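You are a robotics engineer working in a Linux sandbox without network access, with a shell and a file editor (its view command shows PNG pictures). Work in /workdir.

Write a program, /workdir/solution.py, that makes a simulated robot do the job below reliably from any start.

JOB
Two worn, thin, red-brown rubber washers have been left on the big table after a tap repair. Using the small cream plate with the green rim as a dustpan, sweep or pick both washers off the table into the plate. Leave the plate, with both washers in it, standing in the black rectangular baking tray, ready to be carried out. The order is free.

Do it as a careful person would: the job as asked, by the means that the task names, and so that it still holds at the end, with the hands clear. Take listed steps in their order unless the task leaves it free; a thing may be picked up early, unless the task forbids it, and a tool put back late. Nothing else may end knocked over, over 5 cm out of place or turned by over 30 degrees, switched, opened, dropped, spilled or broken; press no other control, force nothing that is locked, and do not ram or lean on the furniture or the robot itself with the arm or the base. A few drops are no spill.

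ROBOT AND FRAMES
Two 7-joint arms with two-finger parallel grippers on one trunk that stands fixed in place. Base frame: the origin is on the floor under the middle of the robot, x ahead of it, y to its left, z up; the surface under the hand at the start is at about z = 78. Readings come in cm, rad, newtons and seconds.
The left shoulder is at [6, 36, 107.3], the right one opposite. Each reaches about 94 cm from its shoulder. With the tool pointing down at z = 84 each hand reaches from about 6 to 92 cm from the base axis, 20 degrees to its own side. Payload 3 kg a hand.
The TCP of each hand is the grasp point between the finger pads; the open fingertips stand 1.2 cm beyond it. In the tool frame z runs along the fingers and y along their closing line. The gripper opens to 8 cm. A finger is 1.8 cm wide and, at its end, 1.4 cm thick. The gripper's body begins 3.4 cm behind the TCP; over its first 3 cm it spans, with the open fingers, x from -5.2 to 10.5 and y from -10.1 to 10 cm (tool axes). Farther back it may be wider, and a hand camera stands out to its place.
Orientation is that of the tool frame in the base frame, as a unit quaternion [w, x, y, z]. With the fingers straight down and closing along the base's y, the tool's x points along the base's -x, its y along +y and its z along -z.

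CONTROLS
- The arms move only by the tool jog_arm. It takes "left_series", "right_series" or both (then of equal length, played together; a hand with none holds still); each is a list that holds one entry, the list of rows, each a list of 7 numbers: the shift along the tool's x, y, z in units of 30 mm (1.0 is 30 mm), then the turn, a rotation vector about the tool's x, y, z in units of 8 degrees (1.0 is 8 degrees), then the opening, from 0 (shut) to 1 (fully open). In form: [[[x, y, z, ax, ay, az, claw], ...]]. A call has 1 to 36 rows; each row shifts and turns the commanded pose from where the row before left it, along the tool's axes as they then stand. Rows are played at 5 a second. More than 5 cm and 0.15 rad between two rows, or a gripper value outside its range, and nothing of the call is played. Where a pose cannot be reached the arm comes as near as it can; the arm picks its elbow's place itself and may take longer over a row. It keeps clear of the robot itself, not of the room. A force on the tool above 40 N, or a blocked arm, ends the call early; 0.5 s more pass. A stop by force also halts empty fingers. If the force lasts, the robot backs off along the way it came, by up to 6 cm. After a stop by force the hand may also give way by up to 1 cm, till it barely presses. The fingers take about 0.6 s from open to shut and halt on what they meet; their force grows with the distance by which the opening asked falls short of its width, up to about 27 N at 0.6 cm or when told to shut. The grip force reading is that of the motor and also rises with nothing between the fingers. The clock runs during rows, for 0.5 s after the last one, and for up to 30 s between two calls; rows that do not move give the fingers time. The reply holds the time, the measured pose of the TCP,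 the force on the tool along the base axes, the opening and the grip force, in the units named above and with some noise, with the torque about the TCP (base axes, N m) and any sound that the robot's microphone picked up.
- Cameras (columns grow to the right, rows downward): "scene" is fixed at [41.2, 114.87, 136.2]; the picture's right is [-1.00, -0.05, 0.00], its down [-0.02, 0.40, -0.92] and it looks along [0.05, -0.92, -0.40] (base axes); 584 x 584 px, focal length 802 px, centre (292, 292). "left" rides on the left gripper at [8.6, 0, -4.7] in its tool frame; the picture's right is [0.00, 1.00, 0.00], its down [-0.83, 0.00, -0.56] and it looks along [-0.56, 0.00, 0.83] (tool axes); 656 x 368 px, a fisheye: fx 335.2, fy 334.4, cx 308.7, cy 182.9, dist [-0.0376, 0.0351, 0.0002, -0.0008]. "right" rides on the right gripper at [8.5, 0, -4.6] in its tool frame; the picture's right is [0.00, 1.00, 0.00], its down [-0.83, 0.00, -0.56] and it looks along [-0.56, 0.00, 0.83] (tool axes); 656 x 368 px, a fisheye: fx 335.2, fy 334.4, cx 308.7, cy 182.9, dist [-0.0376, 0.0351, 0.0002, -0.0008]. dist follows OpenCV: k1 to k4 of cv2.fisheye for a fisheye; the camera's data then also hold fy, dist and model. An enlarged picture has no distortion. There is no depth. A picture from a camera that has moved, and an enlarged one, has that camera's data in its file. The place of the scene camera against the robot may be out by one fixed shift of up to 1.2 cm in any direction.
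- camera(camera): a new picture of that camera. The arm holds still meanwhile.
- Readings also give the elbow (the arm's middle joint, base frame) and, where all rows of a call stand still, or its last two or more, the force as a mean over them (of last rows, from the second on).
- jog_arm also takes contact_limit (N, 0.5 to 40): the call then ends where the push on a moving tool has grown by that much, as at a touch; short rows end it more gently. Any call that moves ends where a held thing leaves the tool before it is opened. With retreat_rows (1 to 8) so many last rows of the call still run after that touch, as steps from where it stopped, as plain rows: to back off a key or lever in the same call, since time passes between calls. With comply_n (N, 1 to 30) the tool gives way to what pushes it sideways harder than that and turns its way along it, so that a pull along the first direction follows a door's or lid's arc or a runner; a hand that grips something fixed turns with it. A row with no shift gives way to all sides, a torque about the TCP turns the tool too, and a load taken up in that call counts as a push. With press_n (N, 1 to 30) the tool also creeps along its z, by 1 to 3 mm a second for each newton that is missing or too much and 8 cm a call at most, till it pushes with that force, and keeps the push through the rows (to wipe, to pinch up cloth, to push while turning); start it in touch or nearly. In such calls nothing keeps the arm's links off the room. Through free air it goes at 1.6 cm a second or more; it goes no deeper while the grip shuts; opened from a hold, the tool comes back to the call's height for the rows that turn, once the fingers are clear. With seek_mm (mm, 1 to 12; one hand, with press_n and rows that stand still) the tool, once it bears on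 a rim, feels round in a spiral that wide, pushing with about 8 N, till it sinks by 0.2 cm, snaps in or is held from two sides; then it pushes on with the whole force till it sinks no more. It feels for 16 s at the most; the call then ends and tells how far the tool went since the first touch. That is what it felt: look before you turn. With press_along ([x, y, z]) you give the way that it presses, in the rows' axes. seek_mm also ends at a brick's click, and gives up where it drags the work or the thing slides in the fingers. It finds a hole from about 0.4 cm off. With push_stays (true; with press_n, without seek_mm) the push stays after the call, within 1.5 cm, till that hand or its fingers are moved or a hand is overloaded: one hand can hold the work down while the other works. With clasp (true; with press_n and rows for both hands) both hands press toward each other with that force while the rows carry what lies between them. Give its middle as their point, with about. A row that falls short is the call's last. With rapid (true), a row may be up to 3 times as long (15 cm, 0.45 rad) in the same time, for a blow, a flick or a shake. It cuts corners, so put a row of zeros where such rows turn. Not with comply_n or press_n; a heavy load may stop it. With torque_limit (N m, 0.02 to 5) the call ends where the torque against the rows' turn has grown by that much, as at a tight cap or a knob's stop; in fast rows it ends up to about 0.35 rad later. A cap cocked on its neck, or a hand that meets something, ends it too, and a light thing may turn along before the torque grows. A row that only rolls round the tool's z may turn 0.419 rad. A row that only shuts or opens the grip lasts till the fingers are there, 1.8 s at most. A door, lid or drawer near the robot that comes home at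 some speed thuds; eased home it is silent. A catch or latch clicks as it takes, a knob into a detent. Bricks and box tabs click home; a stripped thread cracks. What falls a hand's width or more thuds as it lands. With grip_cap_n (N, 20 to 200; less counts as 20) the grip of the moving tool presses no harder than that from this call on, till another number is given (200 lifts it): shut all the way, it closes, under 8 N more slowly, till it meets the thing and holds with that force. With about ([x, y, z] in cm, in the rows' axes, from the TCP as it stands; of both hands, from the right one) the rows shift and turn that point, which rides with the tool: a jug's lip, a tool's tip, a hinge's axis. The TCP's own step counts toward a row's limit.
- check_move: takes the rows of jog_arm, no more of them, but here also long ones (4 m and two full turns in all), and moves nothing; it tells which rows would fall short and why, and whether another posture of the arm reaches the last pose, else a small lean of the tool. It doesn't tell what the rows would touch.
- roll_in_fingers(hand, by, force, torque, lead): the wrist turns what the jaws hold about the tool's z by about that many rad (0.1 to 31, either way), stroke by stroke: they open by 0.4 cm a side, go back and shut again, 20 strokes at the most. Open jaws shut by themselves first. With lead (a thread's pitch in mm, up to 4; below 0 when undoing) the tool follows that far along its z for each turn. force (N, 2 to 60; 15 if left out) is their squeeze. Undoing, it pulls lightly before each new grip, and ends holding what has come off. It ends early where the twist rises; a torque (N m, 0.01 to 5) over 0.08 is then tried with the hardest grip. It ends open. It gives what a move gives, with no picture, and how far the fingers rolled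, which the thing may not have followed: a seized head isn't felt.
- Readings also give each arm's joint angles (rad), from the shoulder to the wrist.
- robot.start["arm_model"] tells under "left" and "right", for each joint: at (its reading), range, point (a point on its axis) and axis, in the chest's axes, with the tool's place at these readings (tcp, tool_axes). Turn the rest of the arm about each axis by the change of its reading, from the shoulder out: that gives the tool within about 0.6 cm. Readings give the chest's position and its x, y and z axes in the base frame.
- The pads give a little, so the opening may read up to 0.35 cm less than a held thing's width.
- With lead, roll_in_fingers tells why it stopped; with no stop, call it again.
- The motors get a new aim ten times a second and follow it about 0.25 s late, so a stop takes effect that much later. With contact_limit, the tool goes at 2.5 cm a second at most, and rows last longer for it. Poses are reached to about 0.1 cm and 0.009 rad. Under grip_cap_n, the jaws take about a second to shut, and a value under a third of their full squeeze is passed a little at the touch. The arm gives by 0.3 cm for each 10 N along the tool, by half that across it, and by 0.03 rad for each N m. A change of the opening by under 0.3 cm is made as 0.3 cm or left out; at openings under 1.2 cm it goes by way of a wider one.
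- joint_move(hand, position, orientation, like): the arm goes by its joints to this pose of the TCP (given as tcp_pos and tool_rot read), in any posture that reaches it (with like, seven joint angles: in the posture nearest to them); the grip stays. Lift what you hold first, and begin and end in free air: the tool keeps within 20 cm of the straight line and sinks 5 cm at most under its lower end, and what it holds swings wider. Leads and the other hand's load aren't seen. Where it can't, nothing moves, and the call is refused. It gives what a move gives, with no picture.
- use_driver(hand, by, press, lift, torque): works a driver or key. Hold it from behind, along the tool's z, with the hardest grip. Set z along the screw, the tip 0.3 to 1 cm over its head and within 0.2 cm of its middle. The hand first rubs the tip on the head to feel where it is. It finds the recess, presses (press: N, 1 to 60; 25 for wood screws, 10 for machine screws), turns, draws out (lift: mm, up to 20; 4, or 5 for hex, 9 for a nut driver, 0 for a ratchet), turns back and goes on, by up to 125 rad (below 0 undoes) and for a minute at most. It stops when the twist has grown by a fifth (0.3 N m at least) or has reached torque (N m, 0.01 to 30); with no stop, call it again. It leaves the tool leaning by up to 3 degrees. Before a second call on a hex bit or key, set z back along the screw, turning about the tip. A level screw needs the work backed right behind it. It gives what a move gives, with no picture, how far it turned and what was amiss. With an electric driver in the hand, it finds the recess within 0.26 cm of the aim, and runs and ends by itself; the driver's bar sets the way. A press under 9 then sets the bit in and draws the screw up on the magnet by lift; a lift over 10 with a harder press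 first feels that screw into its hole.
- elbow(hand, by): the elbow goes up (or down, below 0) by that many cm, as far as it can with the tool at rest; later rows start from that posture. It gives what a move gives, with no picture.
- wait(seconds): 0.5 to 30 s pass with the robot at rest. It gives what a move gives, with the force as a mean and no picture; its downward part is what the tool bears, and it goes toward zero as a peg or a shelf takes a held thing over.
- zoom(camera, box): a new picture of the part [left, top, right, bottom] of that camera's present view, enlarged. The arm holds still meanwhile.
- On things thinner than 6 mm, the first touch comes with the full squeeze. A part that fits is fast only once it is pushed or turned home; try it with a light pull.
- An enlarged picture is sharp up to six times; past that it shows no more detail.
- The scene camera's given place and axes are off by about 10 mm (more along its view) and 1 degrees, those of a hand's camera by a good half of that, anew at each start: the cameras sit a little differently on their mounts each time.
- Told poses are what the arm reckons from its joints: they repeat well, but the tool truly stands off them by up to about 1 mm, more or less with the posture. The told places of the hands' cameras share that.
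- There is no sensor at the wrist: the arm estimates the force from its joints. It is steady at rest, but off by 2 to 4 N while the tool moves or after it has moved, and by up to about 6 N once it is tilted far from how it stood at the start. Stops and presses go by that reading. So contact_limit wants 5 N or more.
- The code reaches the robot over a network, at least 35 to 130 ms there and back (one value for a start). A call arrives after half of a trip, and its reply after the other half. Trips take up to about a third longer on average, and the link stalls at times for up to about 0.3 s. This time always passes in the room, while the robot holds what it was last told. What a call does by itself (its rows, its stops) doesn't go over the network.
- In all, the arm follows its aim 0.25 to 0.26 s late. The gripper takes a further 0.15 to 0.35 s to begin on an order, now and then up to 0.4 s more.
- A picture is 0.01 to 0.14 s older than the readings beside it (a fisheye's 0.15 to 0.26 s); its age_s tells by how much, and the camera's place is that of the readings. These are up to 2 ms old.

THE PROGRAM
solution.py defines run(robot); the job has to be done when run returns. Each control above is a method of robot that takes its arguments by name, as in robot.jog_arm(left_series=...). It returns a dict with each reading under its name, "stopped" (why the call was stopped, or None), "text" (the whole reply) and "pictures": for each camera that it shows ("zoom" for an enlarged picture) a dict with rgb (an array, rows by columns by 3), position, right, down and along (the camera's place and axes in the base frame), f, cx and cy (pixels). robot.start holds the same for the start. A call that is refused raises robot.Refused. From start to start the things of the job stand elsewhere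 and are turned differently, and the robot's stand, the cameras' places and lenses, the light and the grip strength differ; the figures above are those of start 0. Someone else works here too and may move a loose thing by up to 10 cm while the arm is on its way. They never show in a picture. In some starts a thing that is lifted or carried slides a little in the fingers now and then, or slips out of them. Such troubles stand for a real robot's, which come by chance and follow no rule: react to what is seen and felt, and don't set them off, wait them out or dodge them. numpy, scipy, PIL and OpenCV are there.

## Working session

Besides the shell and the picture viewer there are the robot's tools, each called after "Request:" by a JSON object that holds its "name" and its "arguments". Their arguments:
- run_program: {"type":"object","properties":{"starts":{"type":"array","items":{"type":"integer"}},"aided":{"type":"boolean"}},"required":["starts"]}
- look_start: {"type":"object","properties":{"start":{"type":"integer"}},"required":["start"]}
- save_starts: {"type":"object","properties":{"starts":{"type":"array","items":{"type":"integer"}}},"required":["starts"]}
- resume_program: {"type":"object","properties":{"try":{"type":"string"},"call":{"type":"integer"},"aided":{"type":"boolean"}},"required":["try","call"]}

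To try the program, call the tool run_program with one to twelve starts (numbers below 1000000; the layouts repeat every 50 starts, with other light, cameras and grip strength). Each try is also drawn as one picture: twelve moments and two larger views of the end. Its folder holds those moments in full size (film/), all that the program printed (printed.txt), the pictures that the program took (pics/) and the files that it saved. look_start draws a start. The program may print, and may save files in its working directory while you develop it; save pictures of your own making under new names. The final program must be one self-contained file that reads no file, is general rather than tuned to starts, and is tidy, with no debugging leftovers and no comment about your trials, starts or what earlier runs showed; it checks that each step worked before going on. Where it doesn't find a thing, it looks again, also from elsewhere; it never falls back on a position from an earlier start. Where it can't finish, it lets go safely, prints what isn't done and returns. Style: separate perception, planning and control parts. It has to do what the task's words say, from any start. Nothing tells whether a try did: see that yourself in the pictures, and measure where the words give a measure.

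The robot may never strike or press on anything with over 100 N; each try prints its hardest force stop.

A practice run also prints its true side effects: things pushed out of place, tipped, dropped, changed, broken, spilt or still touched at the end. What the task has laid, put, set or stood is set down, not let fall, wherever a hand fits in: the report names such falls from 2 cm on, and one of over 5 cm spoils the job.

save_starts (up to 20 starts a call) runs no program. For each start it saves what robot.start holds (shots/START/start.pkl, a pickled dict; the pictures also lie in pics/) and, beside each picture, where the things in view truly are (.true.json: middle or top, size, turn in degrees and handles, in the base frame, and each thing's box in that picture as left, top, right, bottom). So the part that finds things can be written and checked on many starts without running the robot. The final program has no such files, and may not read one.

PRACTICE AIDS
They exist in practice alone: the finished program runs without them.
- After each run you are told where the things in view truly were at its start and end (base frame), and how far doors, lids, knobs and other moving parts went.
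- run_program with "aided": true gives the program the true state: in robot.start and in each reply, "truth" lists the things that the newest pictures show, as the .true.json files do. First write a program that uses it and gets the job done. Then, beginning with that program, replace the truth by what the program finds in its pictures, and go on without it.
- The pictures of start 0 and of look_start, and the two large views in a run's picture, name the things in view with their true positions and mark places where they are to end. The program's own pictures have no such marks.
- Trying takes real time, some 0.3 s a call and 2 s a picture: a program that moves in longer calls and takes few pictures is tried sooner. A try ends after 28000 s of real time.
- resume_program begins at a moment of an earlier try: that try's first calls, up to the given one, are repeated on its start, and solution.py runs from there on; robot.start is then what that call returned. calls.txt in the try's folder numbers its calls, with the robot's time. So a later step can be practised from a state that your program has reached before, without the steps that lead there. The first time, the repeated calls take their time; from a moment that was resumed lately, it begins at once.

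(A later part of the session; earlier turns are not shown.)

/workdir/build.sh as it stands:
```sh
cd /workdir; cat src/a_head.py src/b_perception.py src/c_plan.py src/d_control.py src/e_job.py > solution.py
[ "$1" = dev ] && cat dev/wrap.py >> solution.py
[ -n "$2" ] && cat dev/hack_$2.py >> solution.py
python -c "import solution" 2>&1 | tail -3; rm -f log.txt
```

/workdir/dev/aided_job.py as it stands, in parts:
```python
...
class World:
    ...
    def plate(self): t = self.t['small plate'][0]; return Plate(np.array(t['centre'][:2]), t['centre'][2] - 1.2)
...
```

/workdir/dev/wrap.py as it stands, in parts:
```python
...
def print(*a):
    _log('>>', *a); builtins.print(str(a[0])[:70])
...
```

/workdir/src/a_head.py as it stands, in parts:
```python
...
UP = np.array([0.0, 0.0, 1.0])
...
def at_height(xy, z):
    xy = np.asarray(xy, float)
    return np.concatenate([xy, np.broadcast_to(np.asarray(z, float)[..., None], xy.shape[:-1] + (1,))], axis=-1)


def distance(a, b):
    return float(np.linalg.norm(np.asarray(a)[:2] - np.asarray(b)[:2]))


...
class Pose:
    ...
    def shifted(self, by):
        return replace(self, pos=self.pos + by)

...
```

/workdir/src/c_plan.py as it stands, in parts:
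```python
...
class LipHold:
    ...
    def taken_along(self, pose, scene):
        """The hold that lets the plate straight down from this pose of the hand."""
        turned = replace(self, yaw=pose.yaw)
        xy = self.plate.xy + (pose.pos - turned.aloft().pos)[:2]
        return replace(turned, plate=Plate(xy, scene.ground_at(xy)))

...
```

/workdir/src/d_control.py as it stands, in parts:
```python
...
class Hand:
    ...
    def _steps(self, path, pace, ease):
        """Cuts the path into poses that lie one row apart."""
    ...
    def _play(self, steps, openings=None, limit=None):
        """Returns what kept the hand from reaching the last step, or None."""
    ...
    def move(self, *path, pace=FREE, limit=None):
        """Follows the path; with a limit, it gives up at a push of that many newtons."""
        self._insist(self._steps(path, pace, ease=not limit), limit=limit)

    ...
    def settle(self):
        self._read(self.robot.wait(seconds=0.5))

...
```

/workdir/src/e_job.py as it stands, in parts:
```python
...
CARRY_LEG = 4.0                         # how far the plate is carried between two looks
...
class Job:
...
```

```bash
cd /workdir; cat src/e_job.py; cat dev/wrap.py; cat dev/brief.py
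```

```text
# -------------------------------------------------------------------------------- job

PARKED = Pose(np.array([28.0, -42.0, 116.0]))
LOOKOUTS = [Pose(np.array([50.0, 8.0, 120.0]), lean=-20.0), Pose(np.array([42.0, 40.0, 120.0]), lean=-20.0),
            Pose(np.array([40.0, 0.0, 118.0]), yaw=-45.0, lean=-15.0), Pose(np.array([50.0, 25.0, 122.0])),
            Pose(np.array([36.0, 45.0, 118.0]), yaw=40.0, lean=-15.0)]
TRAVEL_Z = TABLE_Z + 15.0
ROUNDS, LOOKS = 16, 5
CARRY_LEG = 4.0                         # how far the plate is carried between two looks
MOST_DROOP, MOST_MISMATCH = 3.5, 12.0   # the plate still clears the tray's wall; the tray has not moved


class Job:
    def __init__(self, robot):
        self.robot = robot
        self.hand, self.idle_hand = Hand(robot, "left"), Hand(robot, "right")
        self.scene = Scene()
        self.mount, self.cloth = None, None
        self.most_mismatch = MOST_MISMATCH

    # Looking.

    def look(self):
        picture = self.hand.picture()
        if self.cloth is None:
            self.cloth = cloth_shade(picture)
        return View(picture, self.hand.pose, self.hand.opening, np.zeros(6) if self.mount is None else self.mount, self.cloth)

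    def look_from(self, pose):
        self.travel(pose, FULL_OPENING)
        return self.look()

    def search(self, find):
        """Goes from lookout to lookout until something is found."""
        return next(filter(None, (find(self.look_from(pose)) for pose in LOOKOUTS)), None)

    def calibrate(self):
        """Measures how the camera sits on its mount, from three sides of the plate."""
        plates, views = [self.search(find_plate)], []
        for turn, height in ((40.0, 24.0), (-20.0, 21.0), (-80.0, 20.0)):
            if plates[-1] is not None:
                views.append(self.look_from(view_pose(plates[-1].xy, height, turn)))
                plates.append(find_plate(views[-1]))
        if plates[-1] is None:
            raise Setback("the plate is not to be seen")
        mount, plate, misfit = fit_mount(views, plates[1:])
        if misfit > 0.07 or np.linalg.norm(mount[:3]) > 2.5 or np.linalg.norm(mount[3:]) > 3.0:
            raise Setback("the views of the plate do not agree")
        self.mount, self.scene.plate = mount, Plate(plate.xy, TABLE_Z)

    def tray_from_above(self, guess):
        for turn in (0.0, -40.0) if guess else ():
            view = self.look_from(view_pose(guess.xy, 36.0, turn))
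            guess = guess_tray(view) or guess
            tray, share = fit_tray(view, guess)
            if share > 0.6:
                return tray
        return None

    def inspect_tray(self):
        tray = self.tray_from_above(self.scene.tray) or self.search(lambda view: self.tray_from_above(guess_tray(view)))
        if tray is None:
            raise Setback("the tray is not to be seen")
        self.scene.tray = tray

    def survey(self):
        """Finds the tray, the washers and whatever else stands on the table."""
        scene = self.scene
        views = [self.look_from(pose) for pose in LOOKOUTS[:2]]
        scene.tray = guess_tray(views[1]) or guess_tray(views[0])
        self.inspect_tray()
        scene.surroundings = find_surroundings(views, scene.tray, scene.plate)
        for view in views[::-1]:
            self.note_washers(view)

    def note_plate(self, view, level=True):
        """Updates the plate's place; returns how far that is from the last one, or None if it is not seen."""
        scene = self.scene
        plate = fit_plate(view, scene.plate, level) or find_plate(view, level)
        if plate is None:
            return None
        shift = plate.xy - scene.plate.xy
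        scene.washers = [replace(washer, xy=washer.xy + shift) if scene.is_on_plate(washer) else washer for washer in scene.washers]
        scene.plate = Plate(plate.xy, scene.ground_at(plate.xy)) if plate.is_level else plate
        return float(np.linalg.norm(shift))

    def note_washers(self, view, centre=WORK_MIDDLE, half=WORK_HALF):
        """Notes and returns the washers in this part of the view; they replace the known ones near them."""
        scene, found = self.scene, []
        for washer in find_washers(view, TABLE_Z + TRAY_FLOOR, centre, half):
            washer = settled(view, washer, scene)
            if scene.surroundings.room_around(washer.xy) > -2.0:
                found.append(washer)
        scene.washers = [old for old in scene.washers if all(distance(old.xy, new.xy) > 2.0 for new in found)] + found
        return found

    def inspect_plate(self):
        """Sees how the plate stands and what lies in it."""
        scene = self.scene
        for turn in (0.0, -30.0, 30.0, -60.0):
            view = self.look_from(view_pose(scene.plate.xy, 24.0, turn))
            shift = self.note_plate(view, level=False)
            if shift is None:
                self.search(lambda other: self.note_plate(other, level=False) is not None)
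            elif shift < 4.0:
                scene.washers = [washer for washer in scene.washers if distance(washer.xy, scene.plate.xy) > PLATE_RADIUS]
                self.note_washers(view, scene.plate.xy, PLATE_RADIUS)
                return
        raise Setback("the plate is not to be seen")

    # Moving.

    def travel(self, pose, opening):
        """Takes the empty hand to the pose, over the low things."""
        hand = self.hand
        shift, turn = hand.aim.with_z(0.0).span(pose.with_z(0.0))
        is_far = shift > 2.0 or turn > 25.0
        if is_far and hand.aim.pos[2] < TRAVEL_Z:
            hand.move(hand.aim.with_z(TRAVEL_Z), pace=hand.CAREFUL)
        hand.set_opening(opening)
        if is_far and pose.pos[2] < TRAVEL_Z:
            hand.move(pose.with_z(TRAVEL_Z))
        hand.move(pose, pace=hand.FREE if pose.pos[2] >= TRAVEL_Z else hand.CAREFUL)
        hand.bend_wrist()

    # The washers.

    def next_washer(self):
        """The loose washer that is easiest to take, if the fingers fit round one."""
        scene = self.scene
        if not scene.loose_washers:
            self.search(lambda view: self.note_washers(view) and scene.loose_washers)
        rated = cheapest(scene.loose_washers, lambda washer: plan_washer_grasp(scene, washer)[0], 1)
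        return next((washer for cost, washer in rated if cost < TOO_COSTLY), None)

    def reach_for_washer(self, washer):
        """Brings the open fingers over the washer; returns the grasp."""
        scene, height = self.scene, 12.0
        for _ in range(LOOKS):
            grasp = plan_washer_grasp(scene, washer)[1]
            self.travel(grasp.shifted(height * UP), WASHER_OPENING)
            scene.washers.remove(washer)
            found = [other for other in self.note_washers(self.look(), washer.xy, 12.0) if not scene.is_in_plate(other)]
            if not found:
                raise Setback("the washer is not where it was")
            expected, washer = washer.xy, min(found, key=lambda other: distance(other.xy, washer.xy))
            if height == LOOK_HEIGHT and distance(washer.xy, expected) < 0.7:
                scene.washers.remove(washer)
                return grasp.shifted(at_height(washer.xy - expected, 0.0))
            height = LOOK_HEIGHT
        raise Setback("the washer does not stay in one place")

    def lay_washer_down(self, pose):
        hand = self.hand
        if hand.feel_down(pose, beyond=-0.25) is not None:
            hand.move(hand.aim.shifted(0.2 * UP), pace=hand.SLOW)
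        hand.set_opening(RELEASE_OPENING)

    def fetch_washer(self, washer, hold):
        """Picks the washer into the plate, to a place that leaves room for this hold."""
        hand, scene = self.hand, self.scene
        grasp = self.reach_for_washer(washer)
        hand.move(grasp.shifted(LOOK_HEIGHT * UP), pace=hand.SLOW)
        is_on_rim = scene.is_on_plate(washer)
        rise = hand.feel_down(grasp, beyond=0.25 if is_on_rim else 0.7)
        if rise is not None and rise > 0.6:
            raise Setback("the fingers meet something beside the washer")
        if is_on_rim:   # It curves up on both sides, so the fingers get lower close to the washer.
            hand.set_opening(RELEASE_OPENING)
            hand.feel_down(grasp, beyond=0.25)
        hand.set_opening(0.0)
        if not 1.6 < hand.opening < 2.7:
            raise Setback("the fingers missed the washer")
        carry_z = TABLE_Z + CARRY_HEIGHT + FINGERTIP
        hand.move(hand.aim.with_z(carry_z), pace=hand.CAREFUL)
        for _ in range(LOOKS):
            cost, drop = plan_washer_drop(scene, hold)
            if cost > TOO_COSTLY:
                break
            hand.move(drop.with_z(carry_z), pace=hand.CAREFUL)
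            hand.bend_wrist()
            shift = self.note_plate(self.look())
            if shift is None:
                break
            if shift < 0.5:
                return self.lay_washer_down(drop)
        hand.move(grasp.with_z(carry_z), pace=hand.CAREFUL)
        raise Setback("the plate is not where it was")

    # The plate.

    def reach_for_plate(self):
        """Brings the open fingers over the plate's lip; returns the whole move."""
        hand, scene = self.hand, self.scene
        for _ in range(LOOKS):
            moves = plan_plate_moves(scene)
            move = next((move for move in moves[:3] + moves[3::6] if hand.can_follow(move.outline())), None)
            if move is None:
                raise Setback("the arm cannot bring the plate to the tray")
            self.travel(move.pickup.straddle().shifted(LOOK_HEIGHT * UP), HOOK_OPENING)
            shift = self.note_plate(self.look())
            if shift is None:
                raise Setback("the plate is not where it was")
            if shift < 0.8:
                return replace(move, pickup=replace(move.pickup, plate=scene.plate))
        raise Setback("the plate does not stay in one place")

    def hook_plate(self, hold):
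        """Brings one finger's pad under the plate's lip and shuts the fingers."""
        hand = self.hand
        hand.move(hold.straddle().shifted(LOOK_HEIGHT * UP), pace=hand.SLOW)
        rise = hand.feel_down(hold.straddle())
        if rise is None or abs(rise) > 0.3:
            self.scene.missed_hooks.append(hold.outward)
            raise Setback("the finger finds no flat ground beside the plate")
        hold = hold.on_ground(hold.plate.base + rise)
        try:
            hand.move(*hold.slide_in(), pace=hand.SLOW)
            hand.move_while_opening(hold.close_in())
            hand.set_opening(0.0)
            if not 1.8 < hand.opening < 2.9:
                raise Setback("the finger did not get under the plate's lip")
        except Setback:
            self.scene.missed_hooks.append(hold.outward)
            hand.move_while_opening(hold.unhook()[-2:])
            raise

    def carry_plate(self, move):
        """Carries the plate leg by leg over the tray; to a refuge instead, if it slides or the tray has moved."""
        hand, scene = self.hand, self.scene
        shares = np.linspace(0.0, 1.0, int(distance(move.pickup.plate.xy, move.landing.plate.xy) / CARRY_LEG) + 2)
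        for share, hold in zip(shares, move.way(shares)):
            is_through = hand.feel_way(hold.aloft())
            view = self.look()
            if not hand.is_holding:
                raise Setback("the plate slipped out of the fingers")
            hang = droop(view, hold.plate_aloft(), hand.pose.pos)
            if not is_through:
                trouble, refuge = "the plate is held up on its way", plan_refuge(scene, move, share - shares[1])
            elif hang > MOST_DROOP:
                trouble, refuge = "the plate has slid in the fingers", plan_refuge(scene, move, share)
            elif tray_mismatch(view, scene.tray, hold.plate_aloft().swung(hand.pose.pos, hang)) > self.most_mismatch:
                trouble, refuge = "the tray seems to have moved", 0.0
                self.most_mismatch *= 2.0   # A sheen on the tray looks much the same and must not stop the job for good.
            else:
                continue
            hand.feel_way(*(hold.aloft() for hold in move.way(np.linspace(share, refuge, 6)[1:])))
            raise Setback(trouble)

    def put_plate_down(self, hold):
        """Rolls the plate down and unhooks it; higher up, if the hand meets something on the way."""
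        hand = self.hand
        for lift in (0.0, 1.2, TRAY_HEIGHT):
            if hand.has_lost_hold:
                break
            raised = hold.on_ground(hold.plate.base + lift)
            with suppress(Setback):
                if hand.is_holding:
                    hand.move(*raised.roll_down(), pace=hand.SLOW, limit=hand.FIRM_N)
                *stages, last = raised.unhook()
                hand.move_while_opening([stage for stage in stages if stage[1] > hand.asked_opening] + [last], hand.FIRM_N)
                break
        hand.set_opening(HOOK_OPENING)
        hand.settle()
        hand.move(hand.aim.shifted(4.0 * UP), pace=hand.SLOW)

    def move_plate(self):
        hand, scene = self.hand, self.scene
        move = self.reach_for_plate()
        self.hook_plate(move.pickup)
        move = replace(move, pickup=move.pickup.pushed())
        scene.washers = [washer for washer in scene.washers if not scene.is_on_plate(washer)]
        try:
            hand.move(*move.pickup.roll_up(), pace=hand.SLOW)
            if hand.opening > 1.2:
                scene.missed_hooks.append(move.pickup.outward)
                raise Setback("the plate does not sit deep in the fingers")
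            self.carry_plate(move)
        finally:
            hold = move.pickup.taken_along(hand.pose, scene)
            scene.plate = hold.plate
            self.put_plate_down(hold)

    def drag_plate(self):
        """Draws a perched plate onto flat ground by the wall of its well."""
        hand = self.hand
        pose, shift = plan_drag(self.scene)
        self.travel(pose.shifted(LOOK_HEIGHT * UP), 0.0)
        hand.feel_down(pose, beyond=0.3)
        hand.move(hand.aim.shifted(0.15 * UP), pace=hand.SLOW)
        hand.move(hand.aim.shifted(shift), pace=hand.SLOW, limit=hand.FIRM_N)
        hand.move(hand.aim.shifted(4.0 * UP - 0.8 * shift / np.linalg.norm(shift)), pace=hand.SLOW)
        self.scene.plate = Plate(self.scene.plate.xy + shift[:2], TABLE_Z)

    # The whole.

    def recover(self):
        """Lays down a washer that the hand still holds and takes the hand up and clear."""
        hand = self.hand
        with suppress(Setback, self.robot.Refused):
            if hand.is_holding:
                self.lay_washer_down(hand.aim.with_z(TABLE_Z + FINGERTIP))
            hand.move(hand.aim.with_z(max(hand.aim.pos[2], TRAVEL_Z)), pace=hand.CAREFUL)

    def take_stock(self):
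        if self.mount is None:
            self.calibrate()
        if self.scene.surroundings is None:
            self.survey()
        else:
            self.inspect_tray()
        self.inspect_plate()

    def do_next_part(self):
        scene = self.scene
        if scene.plate_is_perched:
            return self.drag_plate()
        if scene.washers_missing > 0:
            hold = plan_plate_moves(scene)[0].pickup
            if plan_washer_drop(scene, hold)[0] < TOO_COSTLY and (washer := self.next_washer()):
                return self.fetch_washer(washer, hold)
        if scene.plate_in_tray:
            raise Setback("no washer is within the fingers' grasp")
        return self.move_plate()

    def run(self):
        with suppress(Setback, self.robot.Refused):
            self.idle_hand.move(self.idle_hand.aim.shifted([-8.0, 0.0, 3.0]), PARKED)
        for rounds_left in range(ROUNDS, -1, -1):
            try:
                self.take_stock()
                if not self.scene.shortfalls():
                    print("Done: the plate stands in the tray with both washers in it.")
                    return
                if rounds_left:
                    self.do_next_part()
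            except (Setback, self.robot.Refused) as setback:
                print(f"Setback: {setback}.")
                self.recover()
        print(f"Not done: {'; '.join(self.scene.shortfalls() or ['the last look at the plate and the tray failed'])}.")


def run(robot):
    Job(robot).run()


# ---- dev wrapper
import pickle, builtins, traceback, time
_f = open('log.txt', 'w')
def _log(*a): builtins.print(*a, file=_f, flush=True)
def print(*a):
    _log('>>', *a); builtins.print(str(a[0])[:70])
class _Spy:
    def __init__(self, robot):
        self._r, self.start, self.Refused = robot, robot.start, robot.Refused
        self.t, self.pics, self.n, self.last, self.said = {}, [], 0, robot.start, {}
        self.take(robot.start)
    def take(self, reply):
        seen = {}
        for t in reply.get('truth', []):
            if 'size' in t: seen.setdefault(t['name'], []).append(t)
        for k, v in seen.items():
            if k == 'tap washer' and len(v) < 2 and k in self.t and len(self.t[k]) == 2:
                old = self.t[k]; i = int(np.argmin([np.linalg.norm(np.subtract(o['centre'], v[0]['centre'])) for o in old])); old[i] = v[0]
            else: self.t[k] = v
    def line(self):
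        out = []
        for k in ('small plate', 'baking tray', 'tap washer', 'cork', 'empty carboy'):
            s = ' '.join(f"{k.split()[-1]}({t['centre'][0]},{t['centre'][1]},{t['centre'][2]})/{t['tilt']}" for t in self.t.get(k, []))
            if s != self.said.get(k): out.append(s); self.said[k] = s
        return ' '.join(out)
    def __getattr__(self, name):
        fn = getattr(self._r, name)
        def call(**k):
            self.n += 1
            r = fn(**k); self.take(r)
            who = [f.name for f in traceback.extract_stack()[:-1] if not f.name.startswith('_') and f.name not in ('run', 'step', 'call', '<module>', 'main', '<lambda>')][-3:]
            if 'left_tcp_pos' in r: self.last = r
            note = (r.get('stopped') or '')[:90] + ''.join(' | ' + l[:110] for l in r['text'].split('\n') if 'reach' in l or 'short' in l or l.startswith('sound') or 'heard' in l)
            ch = self.line()
            if name != 'wait' or ch or note:
                L = self.last
                _log(f"{self.n} {'/'.join(who)} t{L['time']:.0f} p{np.round(L['left_tcp_pos'], 1).tolist()} w{L['left_opening']} F{np.round(L['left_contact_force']).astype(int).tolist()} q{np.round(L['left_joint angles'][3:], 1).tolist()} {ch} {'!! ' + note if note else ''}")
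            return r
        return call
def _wrap(spy):
    look = Job.look
    def logged(self):
        view = look(self)
        pic = dict(self._pic); pic['rgb'] = cv2.imencode('.png', pic['rgb'])[1]
        p = self.hand.pose
        spy.pics.append(dict(tag=[f.name for f in traceback.extract_stack()[:-1] if f.name not in ('look_from', 'search', '<lambda>')][-1], n=spy.n, pic=pic, truth=pickle.loads(pickle.dumps(spy.t)), pose=(p.pos, p.yaw, p.tilt, p.lean), opening=self.hand.opening, mount=self.mount))
        return view
    Job.look = logged
    picture = Hand.picture
    def keep(self):
        Job._pic = picture(self); return Job._pic
    Hand.picture = keep
def run(robot):
    spy = _Spy(robot); _wrap(spy)
    try: Job(spy).run()
    except Exception:
        _log(traceback.format_exc()); builtins.print('CRASH', traceback.format_exc()[-200:])
    finally: pickle.dump(spy.pics, open('log.pkl', 'wb'))
import sys,re,glob,ast
# one line per event
for r in sorted(glob.glob(f'runs/{sys.argv[1]}_*'),key=lambda r:int(r.split('start')[1])):
    ev=[];last={};hold=False
    for l in open(r+'/log.txt'):
        n=l.split()[0] if l.strip() else ''
        if l.startswith('>>'): ev.append(l[3:].strip().replace('Setback: ','SB:').replace('stopped in row ','r').replace('(left hand): ','')[:48]); continue
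        if not n.isdigit(): ev.append(l.strip()[:150]); continue
        who=l.split()[1]
        if '!!' in l and 'every row is in reach' not in l and not ('feel_down' in who and 'changed by as much' in l): ev.append(f"!{n}:{who.split('/')[-2] if '/' in who else who}:"+re.sub(r'stopped in row \d+ \(left hand\): ','',l.split('!!')[1].strip())[:32])
        for k in ('plate','tray','cork','carboy','washer'):
            m=re.findall(k+r'\(([-\d.]+),([-\d.]+),([-\d.]+)\)',l)
            if not m: continue
            P=[tuple(map(float,x)) for x in m]
            if k in last and len(P)==len(last[k]):
                d=max(min(((a[0]-b[0])**2+(a[1]-b[1])**2)**.5 for b in last[k]) for a in P)
                busy=any(w in who for w in ('carry_plate','hook_plate','feel_way','put_plate','drag_plate','move_plate/move')) and k in('plate','washer') or ('fetch_washer' in who and 'travel' not in who and k=='washer')
                if d>0.7 and not busy: ev.append(f"{n}:{k} moved {d:.1f} in {who.split('/')[0]}")
            last[k]=P
    print(r[5:],'; '.join(ev))
```

```bash
cd /workdir; sh build.sh dev; ls runs | sed 's/.*start//' | sort -n | uniq | tr '\n' ' '; echo; cat dev/hack_tray.py
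```

```text
0 1 2 3 4 5 6 7 8 9 10 11 12 13 14 15 16 17 18 19 20 21 22 23 24 25 26 27 28 29 50 51 52 53 54 55 56 57 58 60 63 66 68 71 73 74 79 

# ---- hack: the tray is believed to be somewhere else for the first carry (as if it had been moved)
_n = dict(n=0)
_mv = Job.move_plate
def _mv2(self):
    if _n['n'] == 0:
        rng = np.random.default_rng(int(self.robot.start['left_tcp_pos'][0] * 100))
        d, a = rng.uniform(4, 10), rng.uniform(0, 360)
        self.scene.tray = Tray(self.scene.tray.xy + d * heading(a), self.scene.tray.yaw)
        print(f"hack tray d={d:.1f} a={a:.0f}")
        if BLIND: self.most_mismatch = 1e9
    _n['n'] += 1
    try: _mv(self)
    finally:
        if BLIND: self.most_mismatch = MOST_MISMATCH
Job.move_plate = _mv2
BLIND = False
```

Request:
{"name": "run_program", "arguments": {"starts": [59,61,62,64,65,67,69,70,72,75], "aided": true}}

```text
start 59: the program ran to its end; ended at 262 s after 166 calls; force stops 0; side effects: none; picture: runs/024_start59/film.png
truly, at the start (base frame, cm): tap washer middle [62.6, 1.0, 78.1], turned -89.0 degrees; small plate middle [41.4, -10.8, 79.2], turned -125.0 degrees; tap washer middle [57.5, 1.9, 78.1], turned 172.0 degrees; baking tray middle [71.9, 21.4, 79.2], turned 143.0 degrees; empty carboy middle [72.4, -40.0, 103.0], turned 103.0 degrees; cork middle [65.7, -9.1, 79.2], turned 45.0 degrees; glass stopper middle [86.0, -32.5, 84.7], turned 45.0 degrees
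truly, at the end (base frame, cm): tap washer middle [72.1, 16.7, 79.0], turned -59.0 degrees; small plate middle [71.7, 21.3, 79.6], turned -92.0 degrees; tap washer middle [68.7, 17.8, 79.0], turned -116.0 degrees; baking tray middle [71.9, 21.4, 79.2], turned 143.0 degrees; disc player plug middle [85.2, 42.1, 81.2], turned 45.0 degrees; cork middle [65.7, -9.1, 79.2], turned 45.0 degrees; disc player cord middle [94.0, 50.9, 89.5]
Done: the plate stands in the tray with both washers in it.

start 61: the program ran to its end; ended at 268 s after 164 calls; force stops 0; side effects: none; picture: runs/024_start61/film.png
truly, at the start (base frame, cm): tap washer middle [56.9, 8.1, 78.1], turned 5.0 degrees; small plate middle [39.0, -10.2, 79.2], turned -170.0 degrees; tap washer middle [46.2, 9.1, 78.1], turned -20.0 degrees; baking tray middle [80.6, 15.6, 79.2], turned 45.0 degrees; cork middle [65.7, -9.1, 79.2], turned 45.0 degrees; disc player plug middle [85.2, 42.1, 81.2], turned 45.0 degrees; empty carboy middle [72.4, -40.0, 103.0], turned 103.0 degrees; disc player cord middle [94.0, 50.9, 89.5]; glass stopper middle [86.0, -32.5, 84.7], turned 45.0 degrees
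truly, at the end (base frame, cm): tap washer middle [82.8, 15.0, 79.0], turned 52.0 degrees; small plate middle [80.5, 16.0, 79.6], turned -168.0 degrees; tap washer middle [81.3, 18.2, 79.0], turned -37.0 degrees; baking tray middle [80.6, 15.6, 79.2], turned 45.0 degrees; disc player plug middle [85.2, 42.1, 81.2], turned 45.0 degrees; cork middle [65.7, -9.1, 79.2], turned 45.0 degrees; disc player cord middle [94.0, 50.9, 89.5]; wrapped sweet middle [102.3, -4.7, 80.8], turned -97.0 degrees; wrapped sweet middle [106.3, 1.8, 80.8], turned -147.0 degrees; wrapped sweet middle [103.9, -1.2, 79.2], turned -122.0 degrees; wrapped sweet middle [106.4, -3.1, 82.4], turned -143.0 degrees; wrapped sweet middle [107.0, -2.6, 80.8], turned -125.0 degrees
Done: the plate stands in the tray with both washers in it.

start 62: the program ran to its end; ended at 337 s after 199 calls; force stops 0; side effects: none; picture: runs/024_start62/film.png
truly, at the start (base frame, cm): tap washer middle [57.2, 7.6, 78.1], turned 173.0 degrees; small plate middle [38.5, -10.8, 79.2], turned 144.0 degrees; tap washer middle [58.4, -1.7, 78.1], turned -10.0 degrees; baking tray middle [78.6, 16.5, 79.2], turned 52.0 degrees; cork middle [65.7, -9.1, 79.2], turned 45.0 degrees; empty carboy middle [72.4, -40.0, 103.0], turned 103.0 degrees; disc player plug middle [85.2, 42.1, 81.2], turned 45.0 degrees; glass stopper middle [86.0, -32.5, 84.7], turned 45.0 degrees
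truly, at the end (base frame, cm): tap washer middle [83.0, 17.6, 79.0], turned -104.0 degrees; small plate middle [78.5, 16.7, 79.6], turned 152.0 degrees; tap washer middle [82.0, 19.7, 79.0], turned -4.0 degrees; baking tray middle [78.6, 16.5, 79.2], turned 52.0 degrees; disc player plug middle [85.2, 42.1, 81.2], turned 45.0 degrees; cork middle [65.7, -9.1, 79.2], turned 45.0 degrees; disc player cord middle [94.0, 50.9, 89.5]; wrapped sweet middle [102.3, -4.7, 80.8], turned -97.0 degrees; wrapped sweet middle [106.3, 1.8, 80.8], turned -147.0 degrees; wrapped sweet middle [103.9, -1.2, 79.2], turned -122.0 degrees
Setback: the plate has slid in the fingers.
Done: the plate stands in the tray with both washers in it.

start 64: the program ran to its end; ended at 333 s after 203 calls; force stops 0; side effects: none; picture: runs/024_start64/film.png
truly, at the start (base frame, cm): tap washer middle [55.0, 7.5, 78.1], turned -12.0 degrees; small plate middle [35.9, -18.7, 79.2], turned 71.0 degrees; tap washer middle [45.7, 11.5, 78.1], turned -117.0 degrees; baking tray middle [82.0, 12.1, 79.2], turned 51.0 degrees; empty carboy middle [72.4, -40.0, 103.0], turned 103.0 degrees; cork middle [65.7, -9.1, 79.2], turned 45.0 degrees; disc player plug middle [85.2, 42.1, 81.2], turned 45.0 degrees; glass stopper middle [86.0, -32.5, 84.7], turned 45.0 degrees; carboy cap middle [72.8, -41.7, 127.0], turned 45.0 degrees; disc player cord middle [94.0, 50.9, 89.5]; toy drone middle [94.3, -27.1, 79.5], turned 49.0 degrees
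truly, at the end (base frame, cm): tap washer middle [83.7, 8.5, 79.0], turned 22.0 degrees; small plate middle [81.7, 11.8, 79.6], turned 136.0 degrees; tap washer middle [80.6, 7.4, 79.0], turned -155.0 degrees; baking tray middle [82.0, 12.1, 79.2], turned 51.0 degrees; cork middle [65.7, -9.1, 79.2], turned 45.0 degrees; disc player plug middle [85.2, 42.1, 81.2], turned 45.0 degrees; wrapped sweet middle [102.3, -4.7, 80.8], turned -97.0 degrees; wrapped sweet middle [106.3, 1.8, 80.8], turned -147.0 degrees; wrapped sweet middle [103.9, -1.2, 79.2], turned -122.0 degrees; wrapped sweet middle [106.4, -3.1, 82.4], turned -143.0 degrees; wrapped sweet middle [107.0, -2.6, 80.8], turned -125.0 degrees; wrapped sweet middle [103.1, -8.4, 79.2], turned -73.0 degrees; wrapped sweet middle [107.4, -2.1, 79.2], turned -134.0 degrees; disc player cord middle [94.0, 50.9, 89.5]; wrapped sweet middle [110.1, 2.7, 79.2], turned -172.0 degrees
Setback: stopped in row 21 (left hand): the held thing left the tool; 
Done: the plate stands in the tray with both washers in it.

start 65: the program ran to its end; ended at 273 s after 172 calls; force stops 0; side effects: none; picture: runs/024_start65/film.png
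truly, at the start (base frame, cm): tap washer middle [58.0, 5.8, 78.1], turned -83.0 degrees; small plate middle [38.3, -23.1, 79.2], turned 128.0 degrees; tap washer middle [48.2, 5.4, 78.1], turned -92.0 degrees; baking tray middle [77.0, 14.8, 79.2], turned 120.0 degrees; cork middle [65.7, -9.1, 79.2], turned 45.0 degrees; empty carboy middle [72.4, -40.0, 103.0], turned 103.0 degrees; disc player plug middle [85.2, 42.1, 81.2], turned 45.0 degrees; disc player cord middle [94.0, 50.9, 89.5]; glass stopper middle [86.0, -32.5, 84.7], turned 45.0 degrees
truly, at the end (base frame, cm): tap washer middle [77.3, 12.5, 79.0], turned -83.0 degrees; small plate middle [76.6, 14.5, 79.6], turned 161.0 degrees; tap washer middle [74.2, 13.5, 79.0], turned -25.0 degrees; baking tray middle [77.0, 14.8, 79.2], turned 120.0 degrees; cork middle [65.7, -9.1, 79.2], turned 45.0 degrees; disc player plug middle [85.2, 42.1, 81.2], turned 45.0 degrees; disc player cord middle [94.0, 50.9, 89.5]; wrapped sweet middle [102.3, -4.7, 80.8], turned -97.0 degrees; wrapped sweet middle [103.9, -1.2, 79.2], turned -122.0 degrees; wrapped sweet middle [106.3, 1.8, 80.8], turned -147.0 degrees
Done: the plate stands in the tray with both washers in it.

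start 67: the program ran to its end; ended at 258 s after 167 calls; force stops 0; side effects: none; picture: runs/024_start67/film.png
truly, at the start (base frame, cm): tap washer middle [62.6, -7.2, 78.1], turned 104.0 degrees; small plate middle [40.1, -23.7, 79.2], turned 26.0 degrees; tap washer middle [46.5, -0.9, 78.1], turned 99.0 degrees; baking tray middle [80.7, 5.6, 79.2], turned -131.0 degrees; disc player plug middle [85.2, 35.0, 81.2], turned 45.0 degrees; cork middle [65.7, -16.2, 79.2], turned 45.0 degrees; empty carboy middle [72.4, -47.0, 103.0], turned 103.0 degrees; disc player cord middle [94.0, 43.8, 89.5]; carboy cap middle [72.8, -48.8, 127.0], turned 45.0 degrees
truly, at the end (base frame, cm): tap washer middle [82.4, 4.8, 79.0], turned 162.0 degrees; small plate middle [80.5, 6.0, 79.6], turned 27.0 degrees; tap washer middle [81.3, 8.1, 79.0], turned 83.0 degrees; baking tray middle [80.7, 5.6, 79.2], turned -131.0 degrees; cork middle [65.7, -16.2, 79.2], turned 45.0 degrees; disc player plug middle [85.2, 35.0, 81.2], turned 45.0 degrees; wrapped sweet middle [102.3, -11.8, 80.8], turned -97.0 degrees; wrapped sweet middle [106.3, -5.3, 80.8], turned -147.0 degrees; wrapped sweet middle [103.9, -8.3, 79.2], turned -122.0 degrees; wrapped sweet middle [106.4, -10.2, 82.4], turned -143.0 degrees; disc player cord middle [94.0, 43.8, 89.5]; wrapped sweet middle [107.0, -9.7, 80.8], turned -125.0 degrees; wrapped sweet middle [103.1, -15.5, 79.2], turned -73.0 degrees; wrapped sweet middle [107.4, -9.1, 79.2], turned -134.0 degrees; wrapped sweet middle [110.1, -4.4, 79.2], turned -172.0 degrees
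Done: the plate stands in the tray with both washers in it.

start 69: the program ran to its end; ended at 276 s after 174 calls; force stops 0; side effects: none; picture: runs/024_start69/film.png
truly, at the start (base frame, cm): tap washer middle [58.1, 8.6, 78.1], turned -2.0 degrees; small plate middle [41.4, -24.5, 79.2], turned 140.0 degrees; tap washer middle [59.3, -2.5, 78.1], turned 85.0 degrees; baking tray middle [73.8, 22.9, 79.2], turned 139.0 degrees; cork middle [65.7, -9.1, 79.2], turned 45.0 degrees; empty carboy middle [72.4, -40.0, 103.0], turned 103.0 degrees; glass stopper middle [86.0, -32.5, 84.7], turned 45.0 degrees
truly, at the end (base frame, cm): tap washer middle [74.0, 19.3, 79.0], turned -2.0 degrees; small plate middle [73.5, 22.7, 79.6], turned 169.0 degrees; tap washer middle [70.6, 20.8, 79.0], turned 149.0 degrees; baking tray middle [73.8, 22.9, 79.2], turned 139.0 degrees; disc player plug middle [85.2, 42.1, 81.2], turned 45.0 degrees; disc player cord middle [94.0, 50.9, 89.5]; cork middle [65.7, -9.1, 79.2], turned 45.0 degrees
Done: the plate stands in the tray with both washers in it.

start 70: the program ran to its end; ended at 250 s after 161 calls; force stops 0; side effects: none; picture: runs/024_start70/film.png
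truly, at the start (base frame, cm): tap washer middle [64.0, 2.5, 78.1], turned 97.0 degrees; small plate middle [43.6, -10.2, 79.2], turned 86.0 degrees; tap washer middle [57.3, -1.9, 78.1], turned 29.0 degrees; baking tray middle [74.7, 21.0, 79.2], turned -134.0 degrees; empty carboy middle [72.4, -40.0, 103.0], turned 103.0 degrees; cork middle [65.7, -9.1, 79.2], turned 45.0 degrees; glass stopper middle [86.0, -32.5, 84.7], turned 45.0 degrees; disc player plug middle [85.2, 42.1, 81.2], turned 45.0 degrees; toy drone middle [94.3, -27.1, 79.5], turned 49.0 degrees; disc player cord middle [94.0, 50.9, 89.5]
truly, at the end (base frame, cm): tap washer middle [77.6, 21.0, 79.0], turned -177.0 degrees; small plate middle [74.8, 21.3, 79.6], turned 94.0 degrees; tap washer middle [75.0, 23.5, 79.0], turned 25.0 degrees; baking tray middle [74.7, 21.0, 79.2], turned -134.0 degrees; disc player plug middle [85.2, 42.1, 81.2], turned 45.0 degrees; cork middle [65.7, -9.1, 79.2], turned 45.0 degrees; disc player cord middle [94.0, 50.9, 89.5]
Done: the plate stands in the tray with both washers in it.

start 72: the program ran to its end; ended at 265 s after 164 calls; force stops 0; side effects: none; picture: runs/024_start72/film.png
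truly, at the start (base frame, cm): tap washer middle [60.7, 14.3, 78.1], turned 70.0 degrees; small plate middle [44.8, -17.3, 79.2], turned 165.0 degrees; tap washer middle [60.3, -6.7, 78.1], turned -103.0 degrees; baking tray middle [82.1, 9.0, 79.2], turned 37.0 degrees; empty carboy middle [72.4, -40.0, 103.0], turned 103.0 degrees; cork middle [65.7, -9.1, 79.2], turned 45.0 degrees; disc player plug middle [85.2, 42.1, 81.2], turned 45.0 degrees; glass stopper middle [86.0, -32.5, 84.7], turned 45.0 degrees
truly, at the end (base frame, cm): tap washer middle [82.6, 11.4, 79.0], turned 48.0 degrees; small plate middle [82.0, 9.4, 79.6], turned 164.0 degrees; tap washer middle [85.9, 9.2, 79.0], turned -125.0 degrees; baking tray middle [82.1, 9.0, 79.2], turned 37.0 degrees; cork middle [65.7, -9.1, 79.2], turned 45.0 degrees; disc player plug middle [85.2, 42.1, 81.2], turned 45.0 degrees; wrapped sweet middle [102.3, -4.7, 80.8], turned -97.0 degrees; wrapped sweet middle [103.9, -1.2, 79.2], turned -122.0 degrees; wrapped sweet middle [106.3, 1.8, 80.8], turned -147.0 degrees; wrapped sweet middle [106.4, -3.1, 82.4], turned -143.0 degrees; wrapped sweet middle [107.0, -2.7, 80.8], turned -125.0 degrees; wrapped sweet middle [103.1, -8.5, 79.2], turned -73.0 degrees; wrapped sweet middle [107.4, -2.1, 79.2], turned -134.0 degrees; wrapped sweet middle [110.1, 2.7, 79.2], turned -172.0 degrees; wrapped sweet middle [104.8, -11.9, 80.8], turned -43.0 degrees; wrapped sweet middle [111.0, -5.7, 82.4], turned -129.0 degrees
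Done: the plate stands in the tray with both washers in it.

start 75: the program ran to its end; ended at 266 s after 164 calls; force stops 0; side effects: none; picture: runs/024_start75/film.png
truly, at the start (base frame, cm): tap washer middle [60.7, 12.0, 78.1], turned 88.0 degrees; small plate middle [40.2, -4.9, 79.2], turned -105.0 degrees; tap washer middle [63.7, -1.6, 78.1], turned -130.0 degrees; baking tray middle [76.8, 20.4, 79.2], turned -48.0 degrees; cork middle [69.2, -5.6, 79.2], turned 45.0 degrees; empty carboy middle [76.0, -36.4, 103.0], turned 103.0 degrees; glass stopper middle [89.5, -29.0, 84.7], turned 45.0 degrees
truly, at the end (base frame, cm): tap washer middle [74.2, 16.6, 79.0], turned -140.0 degrees; small plate middle [76.9, 20.3, 79.6], turned -71.0 degrees; tap washer middle [77.4, 16.0, 79.0], turned -138.0 degrees; baking tray middle [76.8, 20.4, 79.2], turned -48.0 degrees; cork middle [69.2, -5.6, 79.2], turned 45.0 degrees; disc player plug middle [88.7, 45.6, 81.2], turned 45.0 degrees; disc player cord middle [97.5, 54.4, 89.5]
Done: the plate stands in the tray with both washers in it.
```

```bash
cd /workdir; ls runs | tail -12 | tr '\n' ' '; echo; python dev/brief.py 024; tail -5 solution.py
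```

```text
023_start57 023_start63 024_start59 024_start61 024_start62 024_start64 024_start65 024_start67 024_start69 024_start70 024_start72 024_start75 
024_start59 Done: the plate stands in the tray with both was
024_start61 Done: the plate stands in the tray with both was
024_start62 SB:the plate has slid in the fingers.; Done: the plate stands in the tray with both was
024_start64 !43:fetch_washer:the held thing left the tool; th; SB:r21 the held thing left the tool; the command; Done: the plate stands in the tray with both was
024_start65 Done: the plate stands in the tray with both was
024_start67 Done: the plate stands in the tray with both was
024_start69 Done: the plate stands in the tray with both was
024_start70 Done: the plate stands in the tray with both was
024_start72 Done: the plate stands in the tray with both was
024_start75 Done: the plate stands in the tray with both was
    spy = _Spy(robot); _wrap(spy)
    try: Job(spy).run()
    except Exception:
        _log(traceback.format_exc()); builtins.print('CRASH', traceback.format_exc()[-200:])
    finally: pickle.dump(spy.pics, open('log.pkl', 'wb'))
```

```bash
cd /workdir; grep -n "left the tool" -B6 -A14 runs/024_start64/log.txt | cut -c1-230
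```

```text
24-35 do_next_part/fetch_washer/move t62 p[45.6, 11.2, 82.4] w4.2 F[0, 0, 1] q[2.5, -0.2, 0.4, -0.4]  
25-37 do_next_part/fetch_washer/feel_down t64 p[45.6, 11.2, 79.9] w4.2 F[1, 1, 2] q[2.5, -0.2, 0.3, -0.4]  
26-39 do_next_part/fetch_washer/feel_down t68 p[45.6, 11.2, 79.3] w4.2 F[1, 1, 2] q[2.5, -0.2, 0.3, -0.4]  !! stopped in row 11 (left hand): the force on the tool changed by as much as was asked; the 
27-40 do_next_part/fetch_washer/set_opening t70 p[45.6, 11.2, 79.3] w2.22 F[1, 1, 3] q[2.5, -0.2, 0.3, -0.4] washer(55.0,7.5,78.1)/0 washer(45.5,11.3,78.2)/0 
28-41 fetch_washer/set_opening/settle t71 p[45.6, 11.2, 79.3] w2.22 F[1, 1, 2] q[2.5, -0.2, 0.3, -0.4] washer(55.0,7.5,78.1)/0 washer(45.5,11.4,78.2)/0 
29-42 do_next_part/fetch_washer/move t73 p[45.6, 11.2, 82.7] w2.22 F[0, -2, -1] q[2.5, -0.2, 0.4, -0.4] washer(55.0,7.5,78.1)/0 washer(45.5,11.3,81.6)/0 
30:43 do_next_part/fetch_washer/move t78 p[38.2, -11.7, 82.8] w0.0 F[2, -2, 2] q[2.1, -0.3, 0.6, -0.3] washer(55.0,7.5,78.1)/0 washer(39.0,-7.8,78.1)/180 !! stopped in row 21 (left hand): the held thing left the tool; the commande
31:>> Setback: stopped in row 21 (left hand): the held thing left the tool; the commanded pose is now the measured one.
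32-44 recover/move t80 p[38.2, -11.8, 93.0] w0.0 F[2, -1, -2] q[2.1, -0.2, 0.8, -0.4]  
33-45 look_from/travel/set_opening t82 p[38.2, -11.8, 93.0] w8.01 F[2, -1, -2] q[2.1, -0.2, 0.8, -0.4]  
34-47 look_from/travel/move t87 p[68.6, 16.4, 113.9] w8.01 F[-2, -2, 0] q[1.5, -0.0, 1.4, 0.0]  
35-49 look/keep/picture t88 p[68.5, 16.4, 114.0] w8.01 F[-2, -2, 0] q[1.5, -0.0, 1.4, 0.0]  
36-50 look_from/travel/move t94 p[32.3, -12.5, 102.0] w8.01 F[3, 1, -2] q[2.1, -0.0, 0.9, 0.0]  
37-52 look/keep/picture t95 p[32.3, -12.5, 102.0] w8.01 F[3, 1, -2] q[2.1, -0.0, 0.9, 0.0]  
38-53 reach_for_washer/travel/set_opening t96 p[32.3, -12.5, 102.0] w4.2 F[3, 1, -2] q[2.1, -0.0, 0.9, 0.0]  
39-55 reach_for_washer/travel/move t101 p[55.0, 7.4, 93.0] w4.2 F[0, 0, 1] q[2.1, -0.1, 0.8, -0.5]  
40-56 reach_for_washer/travel/move t102 p[55.0, 7.4, 91.2] w4.2 F[-1, 0, 3] q[2.2, -0.1, 0.7, -0.5]  
41-58 look/keep/picture t103 p[55.0, 7.4, 91.2] w4.2 F[0, 0, 2] q[2.2, -0.1, 0.7, -0.5]  
42-59 reach_for_washer/travel/move t106 p[54.9, 7.3, 82.5] w4.2 F[1, -1, 3] q[2.2, -0.2, 0.5, -0.4]  
43-61 look/keep/picture t107 p[54.9, 7.3, 82.5] w4.2 F[1, -1, 3] q[2.2, -0.2, 0.5, -0.4]  
44-62 do_next_part/fetch_washer/move t108 p[54.9, 7.3, 82.4] w4.2 F[2, -1, 3] q[2.2, -0.2, 0.5, -0.4]  
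45-64 do_next_part/fetch_washer/feel_down t111 p[54.9, 7.2, 79.9] w4.2 F[1, -1, 3] q[2.1, -0.2, 0.5, -0.4]  
```

```bash
cd /workdir; cat > dev/hack_slip.py <<'EOF'

# ---- hack: the plate is let go on one leg of the first carry
_n = dict(n=0, leg=None)
_cp = Job.carry_plate
def _cp2(self, move):
    hand = self.hand
    if _n['n'] == 0:
        rng = np.random.default_rng(int(self.robot.start['left_tcp_pos'][0] * 100))
        legs = int(distance(move.pickup.plate.xy, move.landing.plate.xy) / CARRY_LEG) + 2
        left = [int(rng.uniform(0.3, 0.95) * legs)]
        print(f"hack slip at leg {left[0]} of {legs}")
        fw = hand.feel_way
        def fw2(*path):
            ok = fw(*path)
            left[0] -= 1
            if left[0] == -1:
                here = hand.aim
                hold = move.pickup.taken_along(here, self.scene)
                out = at_height(hold.outward, 0.0)
                hand._play([here, here.shifted(1.5 * out), here.shifted(3.0 * out), here.shifted(3.0 * out)], [6.0] * 4)
                hand._play(hand._steps([here.shifted(3.0 * out + 3.0 * UP)], hand.SLOW, False))
                hand._play([hand.aim], [0.0]); hand.settle()
                hand._play(hand._steps([here], hand.SLOW, False), limit=10.0)
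            return ok
        hand.feel_way = fw2
    _n['n'] += 1
    try: _cp(self, move)
    finally: hand.__dict__.pop('feel_way', None)
Job.carry_plate = _cp2
EOF
sh build.sh dev slip
```

```text
(no output)
```

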